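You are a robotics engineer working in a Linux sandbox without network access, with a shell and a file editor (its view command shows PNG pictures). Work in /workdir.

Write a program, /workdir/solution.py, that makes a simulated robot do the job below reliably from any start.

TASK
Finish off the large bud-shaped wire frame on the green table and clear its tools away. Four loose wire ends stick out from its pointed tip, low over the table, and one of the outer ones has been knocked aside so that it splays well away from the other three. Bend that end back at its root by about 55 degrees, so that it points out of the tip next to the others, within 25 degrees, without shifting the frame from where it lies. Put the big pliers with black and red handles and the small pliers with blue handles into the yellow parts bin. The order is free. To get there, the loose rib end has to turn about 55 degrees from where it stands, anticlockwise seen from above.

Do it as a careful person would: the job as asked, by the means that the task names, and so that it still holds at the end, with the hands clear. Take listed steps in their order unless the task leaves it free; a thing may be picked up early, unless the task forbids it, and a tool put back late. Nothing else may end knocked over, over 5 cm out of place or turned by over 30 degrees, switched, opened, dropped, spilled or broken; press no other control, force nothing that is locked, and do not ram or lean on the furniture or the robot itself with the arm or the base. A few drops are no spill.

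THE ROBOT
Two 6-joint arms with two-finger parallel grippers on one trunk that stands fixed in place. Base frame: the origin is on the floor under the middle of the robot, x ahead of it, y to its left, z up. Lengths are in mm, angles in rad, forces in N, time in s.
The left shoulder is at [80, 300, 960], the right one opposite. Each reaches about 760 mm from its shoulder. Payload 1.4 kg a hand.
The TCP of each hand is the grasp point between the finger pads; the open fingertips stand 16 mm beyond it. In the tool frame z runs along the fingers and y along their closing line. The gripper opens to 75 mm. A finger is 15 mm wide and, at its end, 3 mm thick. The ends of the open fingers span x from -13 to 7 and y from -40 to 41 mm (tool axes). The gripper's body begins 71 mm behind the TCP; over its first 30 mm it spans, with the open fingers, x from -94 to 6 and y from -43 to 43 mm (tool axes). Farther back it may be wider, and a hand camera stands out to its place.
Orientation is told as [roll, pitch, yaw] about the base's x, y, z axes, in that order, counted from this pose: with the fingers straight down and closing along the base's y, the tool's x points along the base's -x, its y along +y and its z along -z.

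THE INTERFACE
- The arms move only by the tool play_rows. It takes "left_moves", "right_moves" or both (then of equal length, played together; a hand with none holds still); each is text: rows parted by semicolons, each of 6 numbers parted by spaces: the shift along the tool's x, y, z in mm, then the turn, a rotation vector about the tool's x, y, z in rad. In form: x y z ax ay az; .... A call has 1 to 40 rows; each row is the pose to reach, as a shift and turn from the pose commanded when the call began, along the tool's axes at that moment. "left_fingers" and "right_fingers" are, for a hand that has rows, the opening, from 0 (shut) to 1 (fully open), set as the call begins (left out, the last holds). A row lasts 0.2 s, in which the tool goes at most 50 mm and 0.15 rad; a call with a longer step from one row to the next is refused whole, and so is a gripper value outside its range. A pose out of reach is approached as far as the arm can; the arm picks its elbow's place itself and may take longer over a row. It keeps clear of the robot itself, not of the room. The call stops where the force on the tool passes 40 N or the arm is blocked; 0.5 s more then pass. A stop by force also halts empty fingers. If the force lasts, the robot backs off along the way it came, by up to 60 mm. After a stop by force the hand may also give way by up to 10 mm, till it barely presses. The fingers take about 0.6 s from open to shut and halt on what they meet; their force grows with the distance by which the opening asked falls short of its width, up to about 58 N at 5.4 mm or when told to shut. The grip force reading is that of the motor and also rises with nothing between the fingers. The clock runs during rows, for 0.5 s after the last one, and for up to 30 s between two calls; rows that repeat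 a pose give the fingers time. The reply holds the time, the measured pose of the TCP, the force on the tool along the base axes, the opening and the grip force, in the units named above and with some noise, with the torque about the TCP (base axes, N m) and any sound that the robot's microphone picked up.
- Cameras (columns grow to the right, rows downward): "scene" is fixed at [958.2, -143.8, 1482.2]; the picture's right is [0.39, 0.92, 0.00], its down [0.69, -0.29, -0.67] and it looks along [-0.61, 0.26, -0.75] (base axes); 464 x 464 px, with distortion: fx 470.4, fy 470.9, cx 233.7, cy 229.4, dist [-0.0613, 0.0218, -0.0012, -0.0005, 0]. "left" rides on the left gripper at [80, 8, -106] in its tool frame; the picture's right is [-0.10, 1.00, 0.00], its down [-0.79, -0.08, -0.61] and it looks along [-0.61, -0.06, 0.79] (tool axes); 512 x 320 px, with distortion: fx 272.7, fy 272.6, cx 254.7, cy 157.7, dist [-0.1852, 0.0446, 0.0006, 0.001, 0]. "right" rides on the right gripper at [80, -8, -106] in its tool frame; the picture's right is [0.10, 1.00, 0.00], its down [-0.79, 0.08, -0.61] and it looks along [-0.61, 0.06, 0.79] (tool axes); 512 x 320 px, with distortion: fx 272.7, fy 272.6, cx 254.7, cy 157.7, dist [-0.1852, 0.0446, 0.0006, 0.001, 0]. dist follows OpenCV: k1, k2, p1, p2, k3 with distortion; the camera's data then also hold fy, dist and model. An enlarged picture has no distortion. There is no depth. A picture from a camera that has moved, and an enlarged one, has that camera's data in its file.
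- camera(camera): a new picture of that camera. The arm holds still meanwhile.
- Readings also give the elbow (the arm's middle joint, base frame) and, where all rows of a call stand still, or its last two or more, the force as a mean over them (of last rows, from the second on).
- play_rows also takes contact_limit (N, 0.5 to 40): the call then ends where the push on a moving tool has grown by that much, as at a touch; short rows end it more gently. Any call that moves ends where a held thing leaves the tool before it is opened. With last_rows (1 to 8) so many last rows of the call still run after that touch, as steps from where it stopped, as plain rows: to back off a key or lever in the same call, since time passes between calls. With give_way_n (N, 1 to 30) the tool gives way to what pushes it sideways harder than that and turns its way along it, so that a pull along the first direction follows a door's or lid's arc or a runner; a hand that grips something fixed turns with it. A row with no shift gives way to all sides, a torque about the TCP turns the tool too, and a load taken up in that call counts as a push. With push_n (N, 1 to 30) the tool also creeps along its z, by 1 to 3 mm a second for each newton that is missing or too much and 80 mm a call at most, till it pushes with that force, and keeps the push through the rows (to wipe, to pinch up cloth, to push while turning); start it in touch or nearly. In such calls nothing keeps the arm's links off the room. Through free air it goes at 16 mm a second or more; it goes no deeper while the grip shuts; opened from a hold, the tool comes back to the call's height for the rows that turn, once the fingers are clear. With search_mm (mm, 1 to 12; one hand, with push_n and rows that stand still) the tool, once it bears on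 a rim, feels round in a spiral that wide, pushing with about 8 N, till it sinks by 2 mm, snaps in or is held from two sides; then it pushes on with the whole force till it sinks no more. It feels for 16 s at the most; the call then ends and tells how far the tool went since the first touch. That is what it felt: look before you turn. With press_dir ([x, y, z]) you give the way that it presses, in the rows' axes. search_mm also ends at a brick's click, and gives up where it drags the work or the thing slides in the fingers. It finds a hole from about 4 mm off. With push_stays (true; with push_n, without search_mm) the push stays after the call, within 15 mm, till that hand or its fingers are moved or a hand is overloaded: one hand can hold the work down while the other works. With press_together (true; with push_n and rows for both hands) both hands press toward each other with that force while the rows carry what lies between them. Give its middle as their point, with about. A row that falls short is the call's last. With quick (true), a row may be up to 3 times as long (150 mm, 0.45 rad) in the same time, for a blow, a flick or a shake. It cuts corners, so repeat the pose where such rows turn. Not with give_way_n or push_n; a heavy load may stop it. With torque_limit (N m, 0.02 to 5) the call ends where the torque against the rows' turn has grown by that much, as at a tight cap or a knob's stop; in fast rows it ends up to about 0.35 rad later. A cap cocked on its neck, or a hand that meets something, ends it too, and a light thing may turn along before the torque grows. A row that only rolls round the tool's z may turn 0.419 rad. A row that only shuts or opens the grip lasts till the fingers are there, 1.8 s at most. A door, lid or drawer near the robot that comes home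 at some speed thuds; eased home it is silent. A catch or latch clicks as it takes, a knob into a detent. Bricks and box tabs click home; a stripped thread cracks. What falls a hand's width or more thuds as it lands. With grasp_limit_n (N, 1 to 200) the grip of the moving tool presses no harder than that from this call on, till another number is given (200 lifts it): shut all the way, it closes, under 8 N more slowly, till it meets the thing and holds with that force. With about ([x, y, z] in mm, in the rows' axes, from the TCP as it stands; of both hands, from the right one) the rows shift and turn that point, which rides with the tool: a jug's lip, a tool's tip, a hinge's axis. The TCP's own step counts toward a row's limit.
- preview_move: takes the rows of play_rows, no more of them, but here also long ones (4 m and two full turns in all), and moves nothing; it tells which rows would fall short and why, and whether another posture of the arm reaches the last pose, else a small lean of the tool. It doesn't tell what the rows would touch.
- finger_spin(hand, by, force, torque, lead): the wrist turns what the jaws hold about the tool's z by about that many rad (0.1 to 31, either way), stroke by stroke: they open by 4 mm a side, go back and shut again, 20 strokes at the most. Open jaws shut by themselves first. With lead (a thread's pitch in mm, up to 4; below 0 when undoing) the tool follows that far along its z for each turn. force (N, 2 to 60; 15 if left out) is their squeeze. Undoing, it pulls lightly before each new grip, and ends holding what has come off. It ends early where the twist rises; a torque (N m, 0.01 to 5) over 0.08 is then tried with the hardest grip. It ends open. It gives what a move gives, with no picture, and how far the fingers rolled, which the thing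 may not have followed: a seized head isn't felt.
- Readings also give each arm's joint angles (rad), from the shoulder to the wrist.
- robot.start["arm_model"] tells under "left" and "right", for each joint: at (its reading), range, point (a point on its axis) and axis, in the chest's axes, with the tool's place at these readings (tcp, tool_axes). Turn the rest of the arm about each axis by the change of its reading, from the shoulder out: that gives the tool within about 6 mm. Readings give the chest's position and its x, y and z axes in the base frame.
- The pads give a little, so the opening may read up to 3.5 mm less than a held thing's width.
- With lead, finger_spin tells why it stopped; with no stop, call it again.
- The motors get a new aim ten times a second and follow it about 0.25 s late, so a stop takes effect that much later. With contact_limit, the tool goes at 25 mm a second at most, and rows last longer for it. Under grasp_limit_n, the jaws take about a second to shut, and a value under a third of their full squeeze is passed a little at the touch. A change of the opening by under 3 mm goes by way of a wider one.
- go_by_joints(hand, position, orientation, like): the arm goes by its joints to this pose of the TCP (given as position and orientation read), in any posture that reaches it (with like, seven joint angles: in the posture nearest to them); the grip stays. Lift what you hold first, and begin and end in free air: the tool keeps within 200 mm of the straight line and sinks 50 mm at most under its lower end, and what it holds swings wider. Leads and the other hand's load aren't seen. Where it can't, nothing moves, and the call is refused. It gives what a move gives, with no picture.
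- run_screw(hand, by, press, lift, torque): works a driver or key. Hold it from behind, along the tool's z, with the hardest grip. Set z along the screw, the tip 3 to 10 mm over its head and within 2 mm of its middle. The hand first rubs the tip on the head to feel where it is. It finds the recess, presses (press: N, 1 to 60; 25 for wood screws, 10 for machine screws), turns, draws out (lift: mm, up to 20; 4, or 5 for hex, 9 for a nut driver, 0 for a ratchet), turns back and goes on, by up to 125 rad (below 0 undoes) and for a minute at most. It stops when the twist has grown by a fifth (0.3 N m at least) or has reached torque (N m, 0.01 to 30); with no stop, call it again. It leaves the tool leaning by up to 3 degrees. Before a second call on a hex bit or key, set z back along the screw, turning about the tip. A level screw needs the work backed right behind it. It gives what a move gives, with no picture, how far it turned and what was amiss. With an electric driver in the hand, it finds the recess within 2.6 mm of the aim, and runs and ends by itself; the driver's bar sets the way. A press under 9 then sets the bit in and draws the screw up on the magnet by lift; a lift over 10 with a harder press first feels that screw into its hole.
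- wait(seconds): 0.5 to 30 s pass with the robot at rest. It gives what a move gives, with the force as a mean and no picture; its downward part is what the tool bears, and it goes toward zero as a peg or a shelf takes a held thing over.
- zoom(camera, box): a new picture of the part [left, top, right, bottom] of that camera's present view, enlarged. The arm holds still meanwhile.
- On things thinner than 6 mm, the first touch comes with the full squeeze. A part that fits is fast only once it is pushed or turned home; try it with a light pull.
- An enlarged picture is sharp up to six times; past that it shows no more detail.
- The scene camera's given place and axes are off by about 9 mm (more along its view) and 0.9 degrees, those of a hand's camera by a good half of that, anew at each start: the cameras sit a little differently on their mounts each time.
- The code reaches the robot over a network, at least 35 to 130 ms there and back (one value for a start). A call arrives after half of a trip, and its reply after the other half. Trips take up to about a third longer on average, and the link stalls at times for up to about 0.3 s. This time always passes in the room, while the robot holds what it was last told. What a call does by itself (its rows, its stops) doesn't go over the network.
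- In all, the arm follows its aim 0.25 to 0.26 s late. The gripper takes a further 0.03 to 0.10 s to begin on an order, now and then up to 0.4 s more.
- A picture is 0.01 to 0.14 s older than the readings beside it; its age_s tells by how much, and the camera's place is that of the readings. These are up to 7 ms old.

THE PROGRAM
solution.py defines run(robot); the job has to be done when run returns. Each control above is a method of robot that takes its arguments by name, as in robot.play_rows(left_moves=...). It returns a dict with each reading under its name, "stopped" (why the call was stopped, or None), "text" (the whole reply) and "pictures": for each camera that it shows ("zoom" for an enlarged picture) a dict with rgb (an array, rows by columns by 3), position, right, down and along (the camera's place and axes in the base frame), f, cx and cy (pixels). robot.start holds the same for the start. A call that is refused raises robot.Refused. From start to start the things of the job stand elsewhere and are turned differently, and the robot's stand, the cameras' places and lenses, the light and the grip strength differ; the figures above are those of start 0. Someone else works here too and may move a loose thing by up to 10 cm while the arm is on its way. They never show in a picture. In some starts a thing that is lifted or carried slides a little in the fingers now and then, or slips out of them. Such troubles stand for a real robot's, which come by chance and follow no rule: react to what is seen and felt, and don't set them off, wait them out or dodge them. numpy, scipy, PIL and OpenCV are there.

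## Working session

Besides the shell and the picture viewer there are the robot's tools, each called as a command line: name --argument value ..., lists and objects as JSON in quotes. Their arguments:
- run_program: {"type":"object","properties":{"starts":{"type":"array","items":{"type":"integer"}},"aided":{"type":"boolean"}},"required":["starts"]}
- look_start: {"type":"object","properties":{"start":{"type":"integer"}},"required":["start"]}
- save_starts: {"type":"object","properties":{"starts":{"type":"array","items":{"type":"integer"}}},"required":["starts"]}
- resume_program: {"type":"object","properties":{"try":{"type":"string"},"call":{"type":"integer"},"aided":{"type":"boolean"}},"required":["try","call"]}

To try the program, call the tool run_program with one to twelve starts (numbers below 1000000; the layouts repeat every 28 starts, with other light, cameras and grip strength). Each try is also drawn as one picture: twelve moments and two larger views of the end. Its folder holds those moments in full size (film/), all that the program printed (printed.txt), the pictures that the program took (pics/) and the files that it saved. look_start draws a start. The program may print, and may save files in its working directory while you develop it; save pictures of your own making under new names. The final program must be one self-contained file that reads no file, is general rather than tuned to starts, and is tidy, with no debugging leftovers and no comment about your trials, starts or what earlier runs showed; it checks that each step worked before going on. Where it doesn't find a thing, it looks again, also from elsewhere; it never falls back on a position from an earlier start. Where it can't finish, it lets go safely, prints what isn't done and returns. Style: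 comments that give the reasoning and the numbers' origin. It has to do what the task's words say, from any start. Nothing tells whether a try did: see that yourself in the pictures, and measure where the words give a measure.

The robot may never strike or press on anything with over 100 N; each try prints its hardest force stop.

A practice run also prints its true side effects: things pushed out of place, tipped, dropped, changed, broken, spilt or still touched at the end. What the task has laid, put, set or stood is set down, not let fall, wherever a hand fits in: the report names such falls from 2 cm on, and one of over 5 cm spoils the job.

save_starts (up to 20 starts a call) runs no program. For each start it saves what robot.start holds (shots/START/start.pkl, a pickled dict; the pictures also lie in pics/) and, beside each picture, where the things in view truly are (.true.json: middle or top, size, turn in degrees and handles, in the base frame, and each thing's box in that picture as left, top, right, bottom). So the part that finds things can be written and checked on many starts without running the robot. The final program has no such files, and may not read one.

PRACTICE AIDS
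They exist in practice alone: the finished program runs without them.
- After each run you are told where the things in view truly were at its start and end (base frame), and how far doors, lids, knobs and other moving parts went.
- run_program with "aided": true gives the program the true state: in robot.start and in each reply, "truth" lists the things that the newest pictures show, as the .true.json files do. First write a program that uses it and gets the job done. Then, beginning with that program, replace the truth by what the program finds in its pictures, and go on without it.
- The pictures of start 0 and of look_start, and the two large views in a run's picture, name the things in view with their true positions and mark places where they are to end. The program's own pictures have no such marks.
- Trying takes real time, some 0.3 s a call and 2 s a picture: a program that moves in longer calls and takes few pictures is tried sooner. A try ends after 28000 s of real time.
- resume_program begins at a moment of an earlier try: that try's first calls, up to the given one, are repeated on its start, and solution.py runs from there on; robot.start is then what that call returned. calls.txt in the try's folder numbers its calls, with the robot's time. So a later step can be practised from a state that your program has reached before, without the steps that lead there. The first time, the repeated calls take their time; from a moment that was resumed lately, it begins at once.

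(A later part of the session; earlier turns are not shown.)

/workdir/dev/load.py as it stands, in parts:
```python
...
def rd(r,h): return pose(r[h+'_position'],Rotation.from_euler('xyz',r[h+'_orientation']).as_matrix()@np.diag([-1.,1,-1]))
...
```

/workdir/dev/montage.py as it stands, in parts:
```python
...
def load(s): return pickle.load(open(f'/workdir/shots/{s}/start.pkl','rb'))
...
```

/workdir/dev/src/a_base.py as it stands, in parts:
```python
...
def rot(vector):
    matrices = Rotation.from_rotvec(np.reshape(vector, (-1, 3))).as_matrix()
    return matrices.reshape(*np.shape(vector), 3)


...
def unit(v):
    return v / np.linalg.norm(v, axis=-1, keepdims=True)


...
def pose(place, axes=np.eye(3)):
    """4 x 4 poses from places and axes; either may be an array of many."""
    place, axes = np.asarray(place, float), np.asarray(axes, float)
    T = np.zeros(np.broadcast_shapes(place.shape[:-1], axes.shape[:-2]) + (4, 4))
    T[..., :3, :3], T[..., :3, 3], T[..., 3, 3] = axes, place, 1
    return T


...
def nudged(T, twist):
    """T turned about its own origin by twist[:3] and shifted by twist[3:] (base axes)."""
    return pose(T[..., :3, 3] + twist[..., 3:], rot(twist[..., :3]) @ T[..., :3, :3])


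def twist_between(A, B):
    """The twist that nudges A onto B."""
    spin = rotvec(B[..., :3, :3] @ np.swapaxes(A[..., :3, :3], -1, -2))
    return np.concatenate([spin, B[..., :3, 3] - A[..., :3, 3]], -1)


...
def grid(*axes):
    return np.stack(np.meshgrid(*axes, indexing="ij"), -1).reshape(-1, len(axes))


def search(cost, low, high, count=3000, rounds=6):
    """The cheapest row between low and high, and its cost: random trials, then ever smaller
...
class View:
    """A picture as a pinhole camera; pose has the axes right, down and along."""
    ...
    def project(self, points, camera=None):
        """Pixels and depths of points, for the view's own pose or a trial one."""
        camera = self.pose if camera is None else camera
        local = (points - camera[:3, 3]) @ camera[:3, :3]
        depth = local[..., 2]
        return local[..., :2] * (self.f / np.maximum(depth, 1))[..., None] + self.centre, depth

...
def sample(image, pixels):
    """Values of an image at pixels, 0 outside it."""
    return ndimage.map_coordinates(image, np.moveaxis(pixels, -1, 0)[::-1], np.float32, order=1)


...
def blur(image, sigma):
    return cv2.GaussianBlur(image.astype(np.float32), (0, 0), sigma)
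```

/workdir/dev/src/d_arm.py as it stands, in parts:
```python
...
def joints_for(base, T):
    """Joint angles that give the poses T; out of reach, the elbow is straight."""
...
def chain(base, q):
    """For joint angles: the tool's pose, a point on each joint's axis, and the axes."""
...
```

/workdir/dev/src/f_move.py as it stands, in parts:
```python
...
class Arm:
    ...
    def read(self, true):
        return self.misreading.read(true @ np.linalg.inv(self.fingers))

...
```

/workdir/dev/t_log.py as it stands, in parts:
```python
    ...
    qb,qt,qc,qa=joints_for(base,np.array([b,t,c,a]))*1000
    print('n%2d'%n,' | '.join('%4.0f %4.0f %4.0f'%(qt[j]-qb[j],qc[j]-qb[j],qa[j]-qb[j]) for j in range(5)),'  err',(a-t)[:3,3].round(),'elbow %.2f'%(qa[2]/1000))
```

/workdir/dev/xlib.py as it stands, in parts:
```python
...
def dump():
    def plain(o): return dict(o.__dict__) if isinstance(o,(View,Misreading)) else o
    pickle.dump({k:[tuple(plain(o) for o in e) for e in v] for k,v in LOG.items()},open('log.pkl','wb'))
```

View /workdir/start0/pics/000_scene.png

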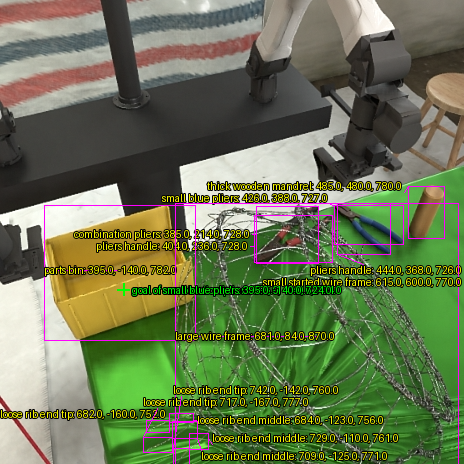

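```bash
cd /workdir/dev; cat > t_ctl.py <<'E'
exec(open('/workdir/dev/load.py').read())
s=sys.argv[1]
rec,fing,start=pickle.load(open(f'/workdir/runs/018_start{s}/ctl.pkl','rb'))
base=np.array([60,-300,0])+np.array(start['chest position'])
def jq(r):
    a=np.array(r['right_joint angles']); q=a[[0,1,3,4,5,6]].copy(); q[4]-=np.pi/2; return q
cmd=pose([400,-300,900],np.diag([-1.,1,-1]))
rows=[]
blk=False
for e in rec:
    if e is None: blk=not blk; print('---'); continue
    kw,r=e
    last=np.array(kw['right_moves'].split(';')[-1].split(),float)
    cmd=cmd@pose(last[:3],rot(last[3:]))
    qc=joints_for(base,cmd); qr=jq(r); qm=joints_for(base,rd(r,'right'))
    rows.append((blk,qc,qr,qm))
    if len(rows)>1 and (len(rows)<16 or len(rows)<45):
        print('dc',((qc-rows[-2][1])*1000).round().astype(int),'dr',((qr-rows[-2][2])*1000).round().astype(int),'r-c',((qm-qc)*1000).round().astype(int),'model-read',((qm-qr)*1000).round().astype(int), r['stopped'])
pickle.dump(rows,open(f'/tmp/rows{s}.pkl','wb'))
E
python3 t_ctl.py 4
```

```text
dc [ 162  217 -423 -195   84  195] dr [ 164  190 -400 -185  -81  197] r-c [ -7 -31  92 -60   2  -8] model-read [ -1  -2   2   0 171   1] None
dc [ 127  282 -101 -231    7 -117] dr [ 129  292 -118 -228   -8 -103] r-c [ -5 -20  75 -58   3   4] model-read [ -1  -1   2  -1 188  -1] None
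dc [0 0 0 0 0 0] dr [0 0 0 0 0 0] r-c [ -5 -20  75 -58   3   5] model-read [  0  -1   2  -1 187   0] None
dc [0 0 0 0 0 0] dr [0 0 0 0 0 0] r-c [ -4 -20  75 -58   3   5] model-read [  0  -1   1  -1 187   0] None
dc [-147   21  150  -36  215  981] dr [-140   43  132  -39 -212  974] r-c [  3   3  56 -60   0  -4] model-read [  0  -1   0   0 611  -1] None
dc [0 0 0 0 0 0] dr [ 0 -2  0  0  0  0] r-c [  3   2  57 -61  -1  -2] model-read [  0   1   2  -1 611   1] None
dc [0 0 0 0 0 0] dr [-2  0  0 -2 -1  2] r-c [  2   1  58 -62   1   0] model-read [  2   0   2   0 613   1] None
dc [0 0 0 0 0 0] dr [ 0  2  0  2 -4  0] r-c [  1   2  56 -59   6  -1] model-read [  0  -1   1   1 623  -1] None
dc [-106  601 -853  245  452 -939] dr [-106  532 -738  185 -445 -936] r-c [   0  -72  185 -127   -1    3] model-read [  -1   -6   14   -7 1512    0] None
---
dc [  15   92 -198   93   -5   19] dr [   9   51 -115   51    0   11] r-c [  -6 -120  279 -177    2   -5] model-read [  -1  -12   25  -15 1511    1] None
dc [-1 -2  0  3  0 -1] dr [  0  23 -49  26   0   0] r-c [  -6  -91  221 -147    3   -5] model-read [  -1   -9   16   -8 1511    1] None
dc [ -1 -63 118 -54   0  -2] dr [  0 -21 103 -37   0   0] r-c [  -4  -43  195 -124    2   -4] model-read [  -1   -2    5   -3 1511    0] None
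dc [  -7   28 -118   96    2   -9] dr [  -6   -7 -108   84    0   -2] r-c [  -1  -87  221 -145    1    4] model-read [   1  -11   21  -12 1512    1] None
dc [  0  19   0 -18   0   0] dr [   2   64 -101   31    0    0] r-c [  -1  -52  140 -106   -1    5] model-read [  -1  -21   41  -22 1510    1] None
dc [-16  -6   0  20   5 -21] dr [ -5  27 -60  35   0  -5] r-c [  11  -28  101 -101   -5   20] model-read [   0  -30   62  -32 1512    0] None
dc [  2   9   0 -11  -1   3] dr [  2  -9  42 -24   0   0] r-c [  9 -32 115 -99  -4  16] model-read [  -1  -17   34  -17 1512   -1] None
dc [-3  6  0 -3  1 -4] dr [  0 -49 161 -84   0   0] r-c [  12  -81  262 -174   -6   20] model-read [  -1  -10   20  -12 1511   -1] None
dc [ 0  4  0 -4  0  0] dr [-2  0  3 -9  0 -2] r-c [  12  -84  267 -179   -5   20] model-read [   1  -10   22  -11 1512    1] None
dc [16 -8  0 -7 -5 21] dr [ 10 -38  65 -40   0  12] r-c [   6 -111  321 -205   -2    9] model-read [   1   -6   11   -4 1510    0] None
dc [  11 -221  432 -220   -3   14] dr [  13 -138  265 -138    0   14] r-c [   7  -24  146 -119    5    9] model-read [  -1   -2    3    0 1513   -1] None
dc [ -1  10  19 -28   0  -2] dr [  0   0   9 -22   0   0] r-c [   9  -35  138 -115    2   13] model-read [  -1   -2    5   -2 1511    1] None
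dc [  3  -7  18 -13  -1   4] dr [  1   0  10 -11   0   4] r-c [   7  -29  133 -113    4   12] model-read [   0   -4    8   -3 1511    0] None
dc [ -3  13 -27  16   1  -3] dr [-1  0  0  2  0  0] r-c [   9  -40  156 -125    3   14] model-read [   0   -1    4   -1 1512   -1] None
dc [   1   36 -107   71    0    1] dr [  1   5 -75  52   0   0] r-c [   9  -71  188 -144    4   13] model-read [   0   -2    4   -1 1513   -1] None
dc [ -11  171 -334  173    4  -14] dr [  -5   73 -134   70    0   -6] r-c [  15 -171  391 -249   -1   23] model-read [   0   -3    6   -4 1511    1] None
dc [ -8  27   0 -20   2 -10] dr [  -9  126 -204   86    0  -12] r-c [  14  -78  202 -151   -3   21] model-read [   0  -10   21  -10 1511    1] None
dc [ 11 -74 150 -86  -3  14] dr [   6  -79  214 -114    0    2] r-c [   8  -77  252 -172    2    8] model-read [  -2   -4    8   -4 1513   -1] None
dc [-10 -77 180 -94   3 -13] dr [ -6 -34  98 -56   0  -2] r-c [  13  -33  166 -128   -2   19] model-read [   0   -2    3    1 1512   -1] None
dc [ -3 -49  37  15   1  -4] dr [ -1 -51  37  11   0  -3] r-c [  14  -37  172 -138   -3   20] model-read [  -1   -4    9   -5 1512    0] None
dc [ 29   3 -11 -18  -9  38] dr [ 19   0 -14  -5   0  24] r-c [   5  -39  167 -124    7    6] model-read [   0   -3    6   -3 1513    0] None
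dc [-18  41 -75  50   6 -23] dr [ -9   0 -30  19   0 -10] r-c [  13  -82  216 -155    0   18] model-read [  -1   -5   10   -3 1512   -1] None
dc [ -2 -86 147 -59   1  -3] dr [ -2 -32  82 -21   0   0] r-c [  14  -28  151 -118   -1   21] model-read [   1   -5    9   -4 1511   -1] None
dc [ -3  14 -29  18   1  -3] dr [-1  0  0  0  0 -4] r-c [  14  -41  181 -137   -2   21] model-read [  -1   -5   10   -5 1511   -1] None
dc [  5 -10  36 -31  -2   6] dr [  1   0   4 -14   0   0] r-c [  11  -30  144 -118    1   15] model-read [   0   -3    6   -3 1512    0] None
dc [  3 -30  46 -19  -1   4] dr [  2 -17  34 -12   0   0] r-c [   9  -18  135 -113    2   12] model-read [  -1   -5    9   -5 1512    1] None
dc [ -9   9 -12  10   3 -11] dr [-5  0  0  1  0 -2] r-c [  14  -28  148 -124   -1   20] model-read [   0   -5   10   -6 1512    0] None
dc [  6  38 -15 -29  -2   8] dr [  2  19 -22 -14   0   0] r-c [  10  -45  134 -102    0   12] model-read [   1   -2    3    0 1511    0] None
dc [  0   9 -38  28   0   0] dr [  1   2 -19   7   0   0] r-c [  10  -53  156 -126    1   12] model-read [   0   -3    7   -3 1512    0] None
dc [ -3   8 -16  10   1  -4] dr [ -1   7 -16  11   0   0] r-c [  12  -54  154 -126    0   16] model-read [  -1   -3    5   -3 1512    0] None
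dc [  3  49 -94  42  -1   4] dr [  0  35 -66  28   0   0] r-c [  10  -69  185 -141    1   11] model-read [   0   -3    8   -4 1512   -1] None
dc [ -9 -79 146 -58   3 -12] dr [ -6 -26  92 -28   0  -7] r-c [  14  -18  133 -111   -2   20] model-read [   0   -5   10   -4 1512    2] None
dc [  7 -27  61 -39  -2   9] dr [  4 -23  52 -35   0   2] r-c [  10  -10  120 -106    0   12] model-read [  -1   -2    5   -3 1512    1] None
dc [ 27  33 -79  22  -9  34] dr [ 21   0 -50   7   0  32] r-c [   5  -44  150 -120    8    6] model-read [   0   -3    6   -2 1511   -2] None
---
---
---
```

```bash
cd /workdir/dev; cat > t_ctl.py <<'E'
exec(open('/workdir/dev/load.py').read())
def jq(r):
    a=np.array(r['right_joint angles']); q=a[[0,1,3,4,5,6]].copy(); q[4]=np.pi/2-q[4]; return q
for s in sys.argv[1:]:
    rec,fing,start=pickle.load(open(f'/workdir/runs/018_start{s}/ctl.pkl','rb'))
    base=np.array([60,-300,0])+np.array(start['chest position'])
    cmd=pose(start['right_position'],np.diag([-1.,1,-1])); print(start['right_position'],start['right_orientation'])
    rows=[]; blk=False
    for e in rec:
        if e is None: blk=not blk; continue
        kw,r=e
        last=np.array(kw['right_moves'].split(';')[-1].split(),float)
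        cmd=cmd@pose(last[:3],rot(last[3:]))
        rows.append((blk,cmd,rd(r,'right'),jq(r)))
    d=np.array([twist_between(c,r) for b,c,r,q in rows])
    for k in list(range(14))+list(range(44,60)): print(rows[k][0],(d[k,:3]*1000).round(),d[k,3:].round(1),rows[k][3].round(2))
E
python3 t_ctl.py 4
```

```text
[397.6, -300.6, 884.7] [0.005, -0.003, 0.0]
False [ 5. -5.  2.] [ 1.3 -1.2 -0.9] [-0.    0.16  1.73  1.25  0.   -0.  ]
False [-1.  0.  1.] [-2.4 -3.3  2.8] [0.16 0.35 1.33 1.06 0.09 0.19]
False [ 5. -1. -7.] [-0.7 -2.1  4.8] [0.29 0.64 1.22 0.83 0.09 0.09]
False [ 5. -1. -7.] [-0.7 -2.   4.7] [0.29 0.64 1.22 0.83 0.09 0.09]
False [ 5. -1. -7.] [-0.7 -1.9  4.8] [0.29 0.64 1.22 0.83 0.09 0.09]
False [-1. -3.  6.] [-0.   1.5  0.5] [0.15 0.68 1.35 0.79 0.31 1.06]
False [-1. -3.  4.] [-0.   1.4  0.5] [0.15 0.68 1.35 0.79 0.31 1.06]
False [ 1. -2.  2.] [0.1 1.5 0.7] [0.15 0.68 1.35 0.79 0.31 1.06]
False [6. 0. 4.] [-0.3  1.6  0.9] [0.15 0.68 1.35 0.79 0.31 1.06]
False [ -0. -12.  -3.] [0.1 0.3 4.9] [0.04 1.22 0.61 0.98 0.76 0.13]
True [  2. -21.  -2.] [ 1.7 -2.8  6.2] [0.05 1.27 0.49 1.03 0.76 0.14]
True [  2. -19.  -2.] [ 1.7 -2.5  5.8] [0.05 1.29 0.44 1.06 0.76 0.14]
True [-0. 26. -1.] [ -3.2  -1.9 -12.6] [0.05 1.27 0.55 1.02 0.76 0.14]
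True [ 2. -7. -4.] [ 0.7 -0.1  3.6] [0.04 1.26 0.44 1.1  0.76 0.14]
True [  9. -10.   1.] [-3.7  9.3  3.7] [0.07 1.16 0.74 0.88 0.76 0.17]
True [  9. -11.   1.] [-2.2  8.5  3.2] [0.07 1.16 0.74 0.88 0.76 0.16]
True [4. 7. 0.] [-4.3  8.  -4.7] [0.06 1.16 0.71 0.94 0.76 0.15]
True [ 5. -7. -1.] [-2.6  8.   1.1] [0.06 1.16 0.69 0.95 0.76 0.15]
True [  3. -14.   0.] [-2.1  7.8  3.9] [0.05 1.26 0.53 1.   0.76 0.14]
True [ 4. 14.  2.] [ -5.7   3.8 -10.4] [0.06 1.26 0.58 0.97 0.76 0.16]
False [ 2. 14. -4.] [-4.3  7.7 -8.5] [0.06 0.92 1.07 0.78 0.76 0.16]
True [ 1. 10. -6.] [-4.4  7.2 -6.7] [0.05 0.91 1.08 0.78 0.76 0.14]
True [ 1. 10. -6.] [-6.2  7.2 -6. ] [0.05 0.91 1.08 0.78 0.76 0.14]
True [ 1.  5. -6.] [-4.3  7.3 -5.1] [0.04 0.91 1.08 0.78 0.76 0.14]
True [-0.  5. -4.] [-5.5  5.1 -8.2] [0.05 0.91 1.08 0.78 0.76 0.14]
True [  0. -16.  -6.] [-3.5  6.6  2.4] [0.04 0.91 1.04 0.79 0.76 0.14]
True [  0. -16.  -6.] [-3.8  7.2  2.4] [0.04 0.92 1.03 0.8  0.76 0.14]
True [ 1. 10. -6.] [-3.4  5.5 -8. ] [0.04 0.89 1.15 0.74 0.76 0.14]
True [ 4.  5. -5.] [-3.   2.9 -9. ] [0.05 0.87 1.16 0.73 0.76 0.15]
True [ 4.  8. -5.] [-3.7  5.6 -8. ] [0.05 0.83 1.21 0.73 0.76 0.15]
```

```bash
cd /workdir/dev; cat > t_ctl.py <<'E'
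exec(open('/workdir/dev/load.py').read())
def jq(r):
    a=np.array(r['right_joint angles']); q=a[[0,1,3,4,5,6]].copy(); q[4]=np.pi/2-q[4]; return q
B=[]
for s in (4,6,9):
    rec,fing,start=pickle.load(open(f'/workdir/runs/018_start{s}/ctl.pkl','rb'))
    base=np.array([60,-300,0])+np.array(start['chest position'])
    cmd=pose(start['right_position'],np.diag([-1.,1,-1]))
    blk=False
    for e in rec:
        if e is None:
            blk=not blk
            if blk: B.append([])
            continue
        kw,r=e
        last=np.array(kw['right_moves'].split(';')[-1].split(),float)
        cmd=cmd@pose(last[:3],rot(last[3:]))
        if blk: B[-1].append((cmd,rd(r,'right'),jq(r),base))
for i,b in enumerate(B):
    C=np.array([x[0] for x in b]); R=np.array([x[1] for x in b]); base=b[0][3]
    _,p,a=chain(base,joints_for(base,R))
    J=np.swapaxes(np.concatenate([a,np.cross(a,R[:,None,:3,3]-p)],-1),1,2)
    tw=twist_between(R,C); tw-=(tw.max(0)+tw.min(0))/2
    qr=joints_for(base,R); qc=joints_for(base,nudged(R,tw))
    e=(qc-qr)*1000; dr=np.diff(qr,axis=0)*1000
    print('block',i,'q',qr.mean(0).round(2),'elbow min',qr[:,2].min().round(2))
    for j in range(6):
        up=e[1:,j][dr[:,j]>3]; dn=e[1:,j][dr[:,j]<-3]; st=e[1:,j][abs(dr[:,j])<=1.5]
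        if len(up) and len(dn): print('  j',j,'up %.1f+-%.1f  dn %.1f+-%.1f'%(up.mean(),up.std(),dn.mean(),dn.std()),'half band %.1f'%((up.mean()-dn.mean())/2), 'stuck range',st.min().round() if len(st) else 0,st.max().round() if len(st) else 0)
    if i==int(sys.argv[1]):
        for k in range(1,40): print(' | '.join('%4.0f %4.0f %4.0f'%((qc[k,j]-qc[k-1,j])*1000,dr[k-1,j],e[k,j]) for j in range(6)))
E
python3 t_ctl.py 1
```

```text
block 0 q [0.06 1.19 0.68 0.93 0.76 0.15] elbow min 0.34
  j 0 up -2.1+-1.7  dn -7.7+-4.2 half band 2.8 stuck range -10.0 10.0
  j 1 up 31.8+-25.0  dn -4.2+-16.9 half band 18.0 stuck range 3.0 27.0
  j 2 up -25.7+-35.8  dn -23.3+-45.1 half band -1.2 stuck range -40.0 -14.0
  j 3 up 18.2+-29.2  dn 14.7+-20.7 half band 1.8 stuck range 19.0 26.0
  j 5 up 0.6+-1.4  dn -12.0+-1.7 half band 6.3 stuck range -13.0 13.0
block 1 q [0.05 0.89 1.11 0.76 0.76 0.15] elbow min 1.02
  j 0 up 3.5+-2.0  dn -2.5+-1.4 half band 3.0 stuck range -5.0 2.0
  j 1 up 10.1+-8.0  dn -18.1+-2.6 half band 14.1 stuck range -7.0 19.0
  j 2 up 13.8+-3.9  dn 1.3+-5.4 half band 6.3 stuck range -4.0 14.0
  j 3 up -1.9+-4.1  dn -11.4+-3.7 half band 4.7 stuck range -14.0 -1.0
  j 5 up 6.3+-1.5  dn -5.1+-1.5 half band 5.7 stuck range -7.0 4.0
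  -0    0   -4 |   10    0   -4 |  -15    0   -1 |    5   -1   -7 |    0   -0    7 |   -0    0   -7
  -3   -3   -4 |   -4    0   -7 |   10   -0    9 |   -4   -3   -9 |    1    0    8 |   -4   -4   -6
   7    3   -0 |   -0   -1   -7 |  -12    1   -4 |    6   -1   -3 |   -3   -1    6 |    9    1    1
  -5   -2   -3 |   22    2   14 |  -32  -34   -2 |   14   12   -0 |    2   -0    8 |   -6   -1   -4
  -3   -1   -4 |    9    7   16 |  -17  -13   -5 |   10    7    3 |    1    0    9 |   -3   -2   -5
   4    1   -1 |  -64  -28  -20 |  146  120   21 |  -87  -68  -16 |   -2    1    6 |    6    2   -2
  14    8    5 |  -18  -19  -19 |    5   12   14 |    0   -6  -10 |   -5   -1    1 |   18   11    6
  -7   -2   -0 |  -38  -41  -17 |   47   49   12 |   -2   -3   -9 |    3    1    3 |   -9   -2   -2
  -8   -4   -4 |   64   35   13 |  -73  -58   -2 |   16    9   -2 |    3   -0    6 |  -10   -7   -5
  19   10    5 |  -17   -2   -2 |   21    6   13 |  -21  -14  -10 |   -7   -0   -1 |   24   14    6
  10   10    5 |   34   19   14 |  -41  -26   -1 |   -3    1  -14 |   -4   -0   -5 |   13   11    8
 -10   -4   -1 |  -32   -3  -15 |   33   16   16 |    8   -3   -3 |    4    0   -2 |  -13    0   -5
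  -1   -0   -1 |    8    5  -12 |  -18  -12   10 |   10   15   -8 |    0   -0   -1 |   -1   -4   -2
 -22  -21   -2 |    3   -2   -7 |  -56  -49    4 |   71   67   -4 |    8    1    6 |  -28  -26   -4
   0    0   -2 |    6   -2    2 |   -4    0   -1 |   -2   -5   -1 |   -0   -1    7 |    0    3   -6
  -1   -1   -3 |   -0    2   -1 |    8   -5   11 |   -6    4  -11 |    1    2    6 |   -2   -3   -5
   5    3   -1 |  -44  -24  -20 |   89   81   20 |  -50  -47  -15 |   -2   -1    5 |    6    1    0
   2    1    0 |   32    1   11 |  -81  -62    1 |   47   33   -0 |   -1   -0    4 |    3    0    3
  -4   -3   -0 |  -33   -2  -20 |   80   70   11 |  -44  -33  -11 |    2    1    5 |   -5   -0   -2
  -6   -2   -4 |   40    6   14 |  -45  -41    6 |   11    4   -5 |    2   -2    9 |   -7   -4   -5
  -5   -6   -3 |   75   78   10 | -102  -99    3 |   32   29   -2 |    2    1   10 |   -6   -5   -6
  -2   -1   -5 |   -6    2    2 |   -9  -11    5 |   17   18   -3 |    1    2    9 |   -3   -3   -7
  14    6    4 |  -65  -47  -15 |  140  132   14 |  -89  -79  -13 |   -5   -2    6 |   19    8    4
  -3   -0    1 |  -10   -3  -22 |   -0   -1   14 |   13    5   -4 |    1    0    7 |   -4   -0    0
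  -9   -6   -3 |   78   48    8 | -143 -134    5 |   72   73   -5 |    3    2    8 |  -11   -7   -5
   1   -0   -1 |  -16   -2   -6 |   13    4   14 |    3    2   -4 |   -0    2    6 |    1   -0   -3
   3    1    1 |    4   -0   -2 |  -10   -0    4 |    3    2   -3 |   -1   -1    6 |    4    0    0
   1    1    1 |  -25   -7  -20 |   48   40   13 |  -24  -15  -12 |   -0   -1    6 |    2    2    0
  15   13    3 |  -36  -36  -21 |   62   58   16 |  -39  -39  -13 |   -6   -1    1 |   20   14    6
   3    3    4 |  -43  -48  -15 |   86   93    9 |  -46  -50   -9 |   -1    1   -1 |    4    4    6
  -1   -0    2 |   34   -0   19 |  -82  -67   -6 |   49   34    6 |    0   -1    0 |   -2    1    3
  18   15    5 |  -25    2   -7 |   39   18   15 |  -30   -9  -15 |   -7    2   -9 |   23   17    9
   4    5    5 |   36   16   13 |  -83  -65   -3 |   43   25    3 |   -2   -2   -9 |    6    8    7
  -2    0    2 |   -7   -1    6 |   13    1    9 |   -4   -0   -1 |    1   -0   -7 |   -3    0    4
 -10   -5   -3 |   32   23   15 |  -28  -12   -7 |    5    4   -0 |    4    2   -5 |  -12   -3   -5
   7    3    0 |  -51  -21  -14 |   38   26    4 |    7    3    4 |   -3   -1   -7 |    8   -1    3
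 -14   -8   -5 |   19   -0    5 |   -8   -7    2 |    1    6   -2 |    5   -1   -1 |  -17   -6   -8
  -1   -2   -4 |   -4    1    0 |   -0   -2    3 |    5    6   -2 |    0    2   -2 |   -2   -4   -6
   1    1   -4 |   -6   -1   -4 |   29   17   15 |  -24  -13  -13 |   -1   -2   -0 |    2    2   -6
block 2 q [-0.01  1.16  0.74  0.46  0.77 -0.24] elbow min 0.45
  j 0 up 3.3+-1.7  dn -2.6+-1.1 half band 2.9 stuck range -3.0 4.0
  j 1 up 13.4+-9.3  dn -15.9+-7.5 half band 14.7 stuck range -16.0 8.0
  j 2 up 13.6+-9.5  dn -6.1+-7.5 half band 9.8 stuck range 9.0 9.0
  j 3 up 6.1+-4.1  dn -6.7+-4.8 half band 6.4 stuck range 1.0 11.0
  j 4 up 5.7+-0.9  dn -8.0+-1.2 half band 6.8 stuck range -9.0 8.0
  j 5 up 7.6+-1.8  dn -5.8+-1.1 half band 6.7 stuck range -8.0 8.0
block 3 q [-0.01  0.93  1.15  0.31  0.76 -0.24] elbow min 1.05
  j 0 up 3.3+-0.8  dn -2.0+-1.4 half band 2.6 stuck range -5.0 2.0
  j 1 up 14.1+-2.0  dn -15.9+-1.7 half band 15.0 stuck range -9.0 9.0
  j 2 up 8.3+-7.1  dn -3.0+-4.2 half band 5.7 stuck range -5.0 11.0
  j 3 up -1.7+-3.2  dn -10.1+-5.4 half band 4.2 stuck range -14.0 -7.0
  j 4 up 5.2+-0.0  dn -6.7+-0.1 half band 6.0 stuck range -8.0 8.0
  j 5 up 5.4+-1.7  dn -4.7+-0.4 half band 5.1 stuck range -9.0 4.0
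block 4 q [0.3  1.01 1.06 0.48 0.53 0.24] elbow min 0.94
  j 0 up 3.3+-2.3  dn -4.1+-1.0 half band 3.7 stuck range -4.0 3.0
  j 1 up 16.3+-4.1  dn -15.7+-4.0 half band 16.0 stuck range -8.0 18.0
  j 2 up 8.3+-6.7  dn -5.8+-6.0 half band 7.1 stuck range 2.0 12.0
  j 3 up 5.4+-3.8  dn -6.0+-4.9 half band 5.7 stuck range -11.0 -1.0
  j 4 up 7.1+-1.2  dn -5.6+-3.5 half band 6.3 stuck range -9.0 9.0
  j 5 up 4.7+-1.6  dn -5.5+-1.0 half band 5.1 stuck range -6.0 5.0
block 5 q [0.31 0.8  1.38 0.34 0.53 0.27] elbow min 1.33
  j 0 up 1.9+-1.2  dn -3.5+-1.3 half band 2.7 stuck range -5.0 2.0
  j 1 up 17.0+-2.1  dn -14.3+-3.6 half band 15.6 stuck range -13.0 18.0
  j 2 up 10.8+-5.3  dn -6.0+-4.2 half band 8.4 stuck range -8.0 12.0
  j 3 up 1.4+-2.9  dn -10.4+-4.8 half band 5.9 stuck range -11.0 3.0
  j 4 up 7.1+-1.0  dn -5.6+-0.6 half band 6.3 stuck range -6.0 8.0
  j 5 up 4.3+-1.2  dn -5.0+-1.1 half band 4.7 stuck range -6.0 5.0
```

```bash
cd /workdir/dev; cat > t_fg.py <<'E'
exec(open('/workdir/dev/load.py').read())
ims=[]
for s in (4,6,9):
    rec,fing,start=pickle.load(open(f'/workdir/runs/018_start{s}/ctl.pkl','rb'))
    ims.append(np.hstack([cv2.resize(f[0]['rgb'][...,::-1],(480,300)) for f in fing])); print([(f[0]['rgb'].shape,round(f[0]['f']),f[2]) for f in fing])
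cv2.imwrite('/workdir/viz/a.png',np.vstack(ims))
E
rm -f ../viz/a.png; python3 t_fg.py
```

```text
[((320, 512, 3), 581, 75.1), ((320, 512, 3), 581, 19.8), ((320, 512, 3), 581, 19.8), ((320, 512, 3), 581, 75.1)]
[((320, 512, 3), 578, 74.8), ((320, 512, 3), 578, 20.6), ((320, 512, 3), 578, 20.6), ((320, 512, 3), 578, 74.7)]
[((320, 512, 3), 579, 75.2), ((320, 512, 3), 579, 19.5), ((320, 512, 3), 579, 19.5), ((320, 512, 3), 579, 75.1)]
```

View /workdir/viz/a.png

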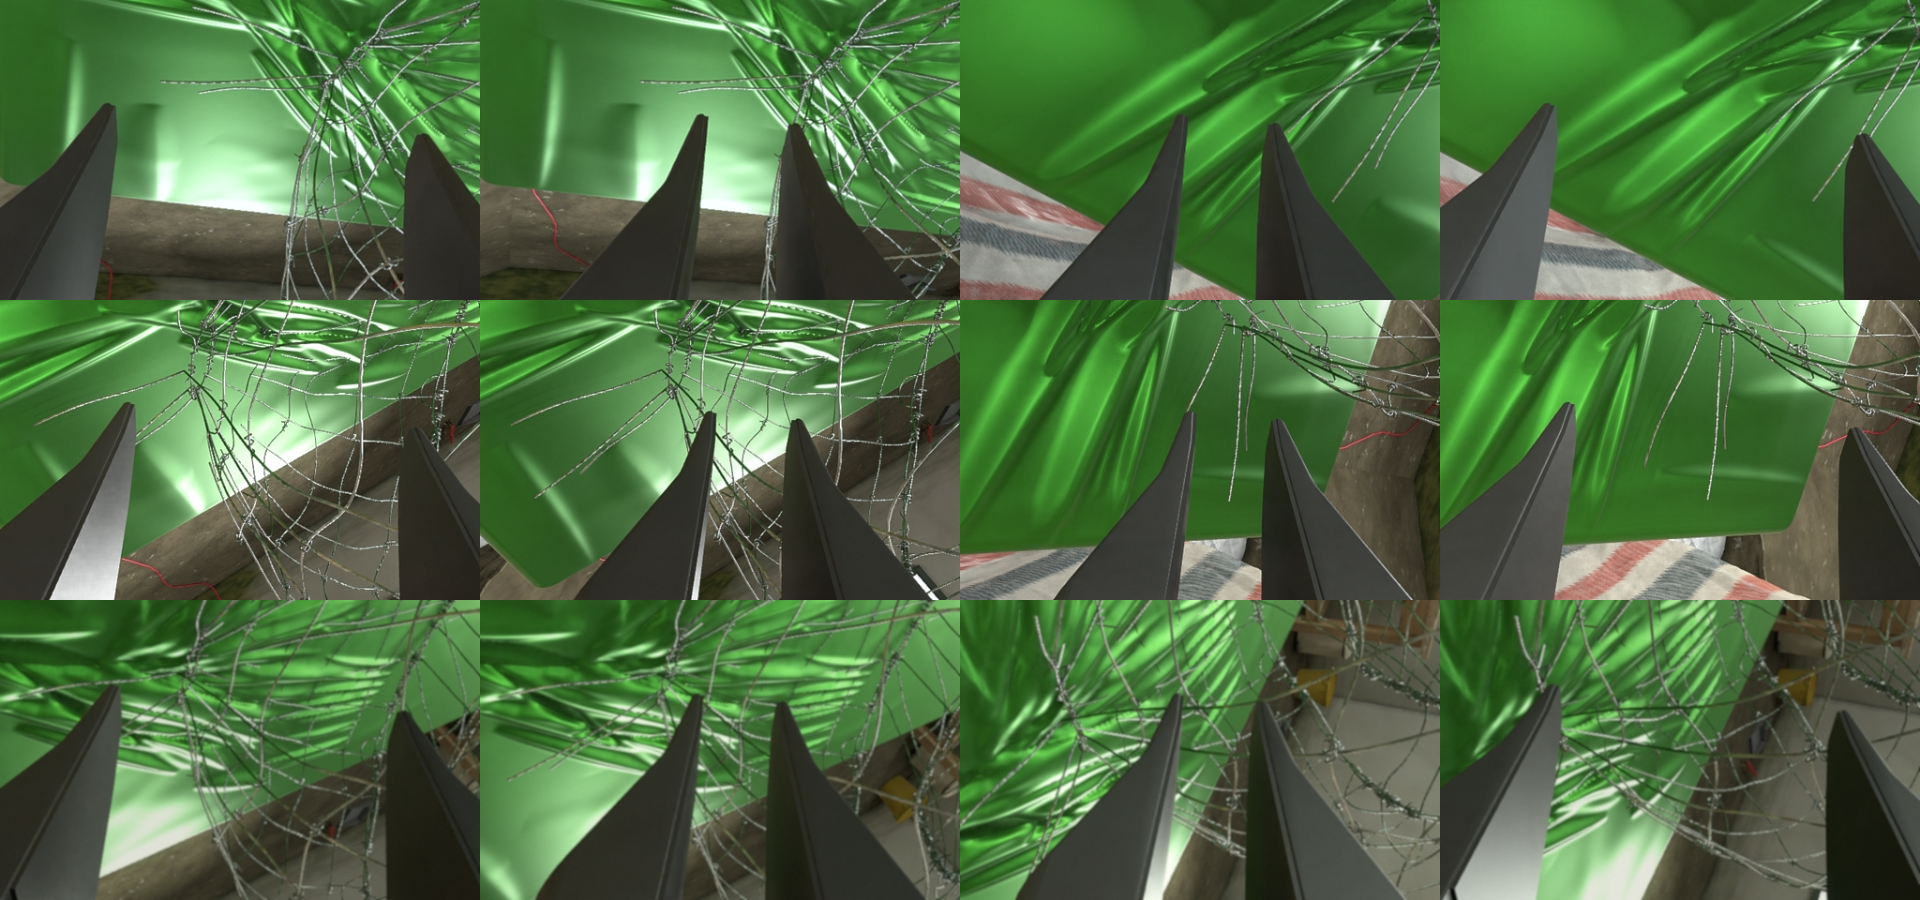

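```bash
cd /workdir/dev; cat > t_fg.py <<'E'
exec(open('/workdir/dev/load.py').read())
def V(d):
    v=View.__new__(View); v.__dict__.update(d); return v
edge = np.vstack([np.linspace((2, 0, 16), (-12, 0, 15), 8),
                  np.linspace((4, 3.6, 12), (4, 7, -10), 8), [(4, 1.5, 16)] * 4])
outward = np.repeat([(0, -1.0, 0), (0, 1.0, 0), (0, 0, 1.5)], (8, 8, 4), 0)
def green(rgb):
    im=blur(rgb,0.7); return np.clip((im[...,1]-(im[...,0]+im[...,2])/2)/(im[...,1]+10)/0.2,0,1)
def fit(shots,mount):
    shift=np.zeros(3)
    for steps in np.arange(-15,15.1,1.5),np.arange(-2,2.1,0.4):
        shifts=shift+grid(steps,steps,steps); cs=[]
        for v,w in shots:
            out=np.array([[(edge+s*outward+Y*w/2)*[1,side,1] for s in(1,-1)] for side in(1,-1)])
            val=sample(green(v.rgb),v.project(out+shifts[:,None,None,None],mount)[0]).mean(-1)
            cs.append(val[...,0]-val[...,1])
        cs=np.concatenate(cs,1); b=cs.sum(1).argmax(); shift=shifts[b]
    return shift,cs[b]
ims=[]
for s in (4,6,9):
    rec,fing,start=pickle.load(open(f'/workdir/runs/018_start{s}/ctl.pkl','rb'))
    shots=[(V(f[0]),f[2]) for f in fing]; mount=fing[0][1]
    for sub in(shots[:2],shots[2:],shots): sh,c=fit(sub,mount); print(s,sh,c)
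    row=[]
    for v,w in shots[2:]:
        K=6; im=cv2.resize(v.rgb[...,::-1],None,fx=K,fy=K,interpolation=cv2.INTER_CUBIC); im=np.clip(im*1.5,0,255).astype(np.uint8)
        for side in(-1,1):
            p=(v.project((edge+Y*w/2)*[1,side,1]+sh,mount)[0]+.5)*K
            for q in p: cv2.circle(im,tuple(q.astype(int)),3,(0,0,255),-1)
            c=p[-1].astype(int); crop=cv2.copyMakeBorder(im,600,600,600,600,0)[c[1]+600-60:c[1]+600+600,c[0]+600-(400 if side<0 else 150):c[0]+600+(150 if side<0 else 400)]
            row.append(cv2.resize(crop,None,fx=.6,fy=.6,interpolation=cv2.INTER_AREA))
    ims.append(np.hstack(row))
cv2.imwrite('/workdir/viz/a.png',np.vstack(ims))
E
rm -f ../viz/a.png; python3 t_fg.py
```

```text
4 [ 4.5  3.4 -8.6] [0.51 0.59 0.49 0.47]
4 [ 3.7  3.4 -7.4] [0.46 0.68 0.48 0.7 ]
4 [ 4.5  3.4 -8.6] [0.51 0.59 0.49 0.47 0.5  0.68 0.44 0.68]
6 [-3.4  6.   6. ] [-0.1   0.71  0.09  0.46]
6 [ 0.4  6.8 -0.4] [0.51 0.8  0.23 0.79]
6 [ 0.4  6.8 -0.4] [0.03 0.69 0.1  0.41 0.51 0.8  0.23 0.79]
9 [1.9 2.3 6. ] [0.19 0.5  0.31 0.45]
9 [4.5 3.  1.5] [0.19 0.42 0.02 0.57]
9 [2.6 2.6 4.2] [ 0.16  0.5   0.28  0.4   0.05  0.57 -0.23  0.6 ]
```

View /workdir/viz/a.png

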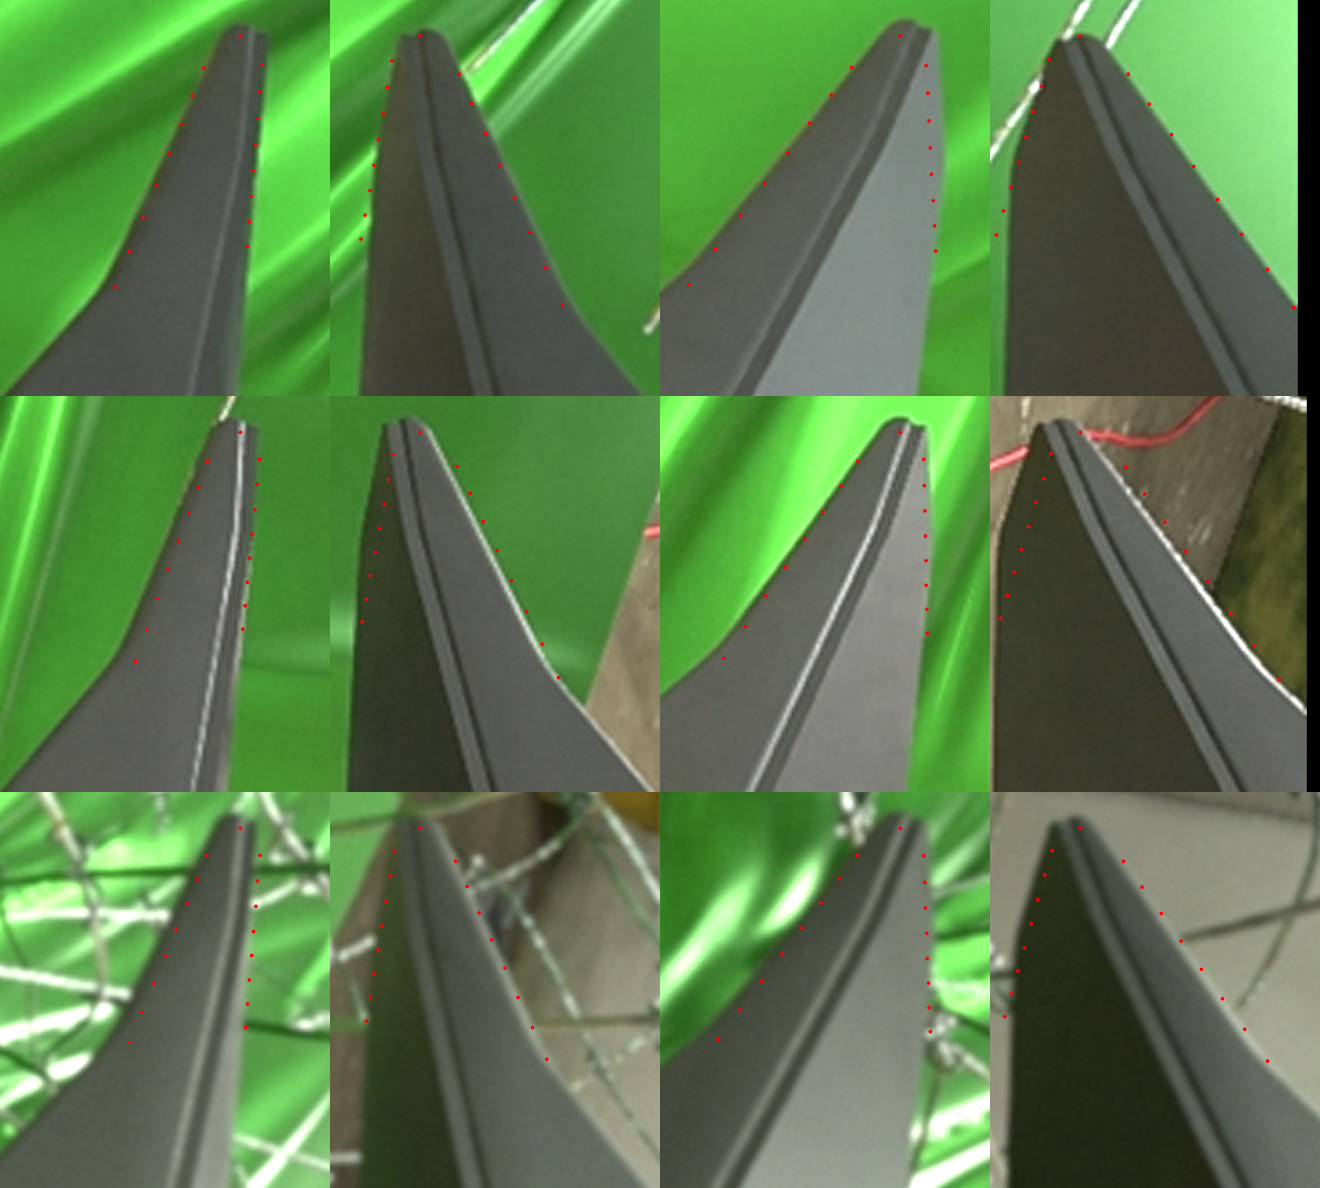

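```bash
cd /workdir/dev; cat > t_fg.py <<'E'
exec(open('/workdir/dev/load.py').read())
def V(d):
    v=View.__new__(View); v.__dict__.update(d); return v
data={}
for s in (4,6,9):
    rec,fing,start=pickle.load(open(f'/workdir/runs/018_start{s}/ctl.pkl','rb'))
    data[s]=([(V(f[0]),f[2]) for f in fing],fing[0][1])
def outline(P):
    # P: corners
    return np.vstack([np.linspace(a,b,2*n+1)[1::2] for a,b,n in zip(P,P[1:],(5,5,3,7,4))]), np.repeat(np.diff(P,axis=0),(5,5,3,7,4),0)
def grads(rgb,s):
    im=np.sqrt(blur(rgb,s)+5); return [np.dstack([cv2.Sobel(im[...,c],cv2.CV_32F,*d,scale=1/8) for c in range(3)]) for d in((1,0),(0,1))]
def score(shots,G,mount,P,shifts):
    pts,way=outline(P); out=[]
    for (v,w),(gx,gy) in zip(shots,G):
        for side in(1,-1):
            p=(pts+Y*w/2)*[1,side,1]; px=v.project(p+shifts[:,None],mount)[0].astype(np.float32)
            t=unit(v.project(p+0.01*way*[1,side,1],mount)[0]-v.project(p,mount)[0])
            g=cv2.remap(gx,px,None,cv2.INTER_LINEAR)*t[:,1:]-cv2.remap(gy,px,None,cv2.INTER_LINEAR)*t[:,:1]
            out.append(np.tanh(np.linalg.norm(g,axis=-1)/1.0).mean(1))
    return np.array(out).T
P=np.array([(-22,0,6),(-7,0,16),(3,0,16),(4,3,16),(4,7,-11),(4,12,-19)],float)
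sh={4:np.array([4.5,3.4,-8.6]),6:np.array([2,6.5,-3.]),9:np.array([2.6,2.6,3.])}
for sig in(2.5,1.5,1.0,0.8):
    G={s:[grads(v.rgb,sig) for v,w in data[s][0]] for s in data}
    for s in data:
        sh[s]=minimize(lambda x:-score(data[s][0],G[s],data[s][1],P,x[None]).mean(),sh[s],method='Powell').x
    free=[(0,0),(0,2),(1,0),(1,2),(2,0),(3,1),(3,2),(4,1),(4,2),(4,0),(5,1),(5,0)]
    def mk(x):
        Q=P.copy()
        for (i,j),d in zip(free,x): Q[i,j]+=d
        return Q
    r=minimize(lambda x:-sum(score(data[s][0],G[s],data[s][1],mk(x),sh[s][None]).mean() for s in data)+1e-4*x@x,np.zeros(len(free)),method='BFGS',options=dict(eps=0.05)); P=mk(r.x)
    print(sig,r.fun,P.round(1).tolist(),sh)
ims=[]
for s in data:
    shots,mount=data[s]; row=[]
    G1=[grads(v.rgb,1.2) for v,w in shots]
    for sub in(slice(0,2),slice(2,4),slice(0,4)):
        t=time.time(); x,c=search(lambda x:-score(shots[sub],G1[sub],mount,P,x).mean(1),[-16]*3,[16]*3,20000,10); print(s,x,round(c,2),score(shots[sub],G1[sub],mount,P,x[None])[0],round(time.time()-t,1))
    for v,w in shots[2:]:
        K=6; im=cv2.resize(v.rgb[...,::-1],None,fx=K,fy=K,interpolation=cv2.INTER_CUBIC); im=np.clip(im*1.5,0,255).astype(np.uint8)
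        for side in(-1,1):
            p=(v.project((P+Y*w/2)*[1,side,1]+x,mount)[0]+.5)*K
            cv2.polylines(im,[p.astype(np.int32)],False,(0,0,255),2)
            c=p[2].astype(int); crop=cv2.copyMakeBorder(im,600,600,600,600,0)[c[1]+600-60:c[1]+600+600,c[0]+600-(400 if side<0 else 150):c[0]+600+(150 if side<0 else 400)]
            row.append(cv2.resize(crop,None,fx=.5,fy=.5,interpolation=cv2.INTER_AREA))
    ims.append(np.hstack(row))
cv2.imwrite('/workdir/viz/a.png',np.vstack(ims))
E
rm -f ../viz/a.png; python3 t_fg.py
```

```text
2.5 -1.5196344896176877 [[-19.7, 0.0, 3.4], [-6.0, 0.0, 16.2], [3.4, 0.0, 16.0], [4.0, 2.5, 16.2], [2.8, 8.1, -10.1], [4.5, 10.4, -19.0]] {4: array([ 4.58,  3.55, -7.83]), 6: array([-0.4 ,  6.56,  2.85]), 9: array([2.43, 2.16, 5.64])}
1.5 -1.8745332983559417 [[-19.7, 0.0, 3.4], [-6.0, 0.0, 16.2], [3.4, 0.0, 16.0], [4.0, 2.5, 16.2], [2.8, 8.1, -10.1], [4.5, 10.4, -19.0]] {4: array([ 4.67,  3.54, -7.74]), 6: array([-0.41,  6.54,  2.91]), 9: array([2.54, 2.25, 5.71])}
1.0 -2.0586069417425694 [[-19.9, 0.0, 3.3], [-6.1, 0.0, 16.3], [3.6, 0.0, 16.0], [4.0, 2.5, 16.1], [2.8, 8.1, -10.0], [4.6, 10.5, -19.0]] {4: array([ 4.71,  3.52, -7.7 ]), 6: array([-0.44,  6.54,  2.91]), 9: array([2.59, 2.27, 5.72])}
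0.8 -2.1203158145395014 [[-19.9, 0.0, 3.3], [-6.1, 0.0, 16.3], [3.6, 0.0, 16.0], [4.0, 2.5, 16.1], [2.8, 8.1, -10.0], [4.6, 10.5, -19.0]] {4: array([ 4.69,  3.52, -7.7 ]), 6: array([-0.44,  6.54,  2.91]), 9: array([2.62, 2.28, 5.72])}
4 [ 4.6   3.54 -7.66] -0.76 [0.63 0.59 0.83 0.99] 0.2
4 [ 4.67  3.57 -7.6 ] -0.58 [0.52 0.65 0.6  0.55] 0.2
4 [ 4.63  3.54 -7.67] -0.67 [0.63 0.6  0.83 0.99 0.52 0.65 0.62 0.52] 0.4
6 [-0.57  6.52  2.99] -0.72 [0.46 0.74 0.72 0.95] 0.2
6 [-0.27  6.54  2.67] -0.66 [0.61 0.54 0.73 0.77] 0.2
6 [-0.38  6.53  2.87] -0.69 [0.44 0.74 0.71 0.96 0.63 0.53 0.72 0.77] 0.5
9 [2.66 2.29 5.59] -0.69 [0.63 0.64 0.65 0.85] 0.2
9 [2.61 2.27 5.74] -0.58 [0.43 0.68 0.69 0.51] 0.2
9 [2.64 2.26 5.64] -0.64 [0.63 0.64 0.65 0.85 0.42 0.68 0.7  0.51] 0.4
```

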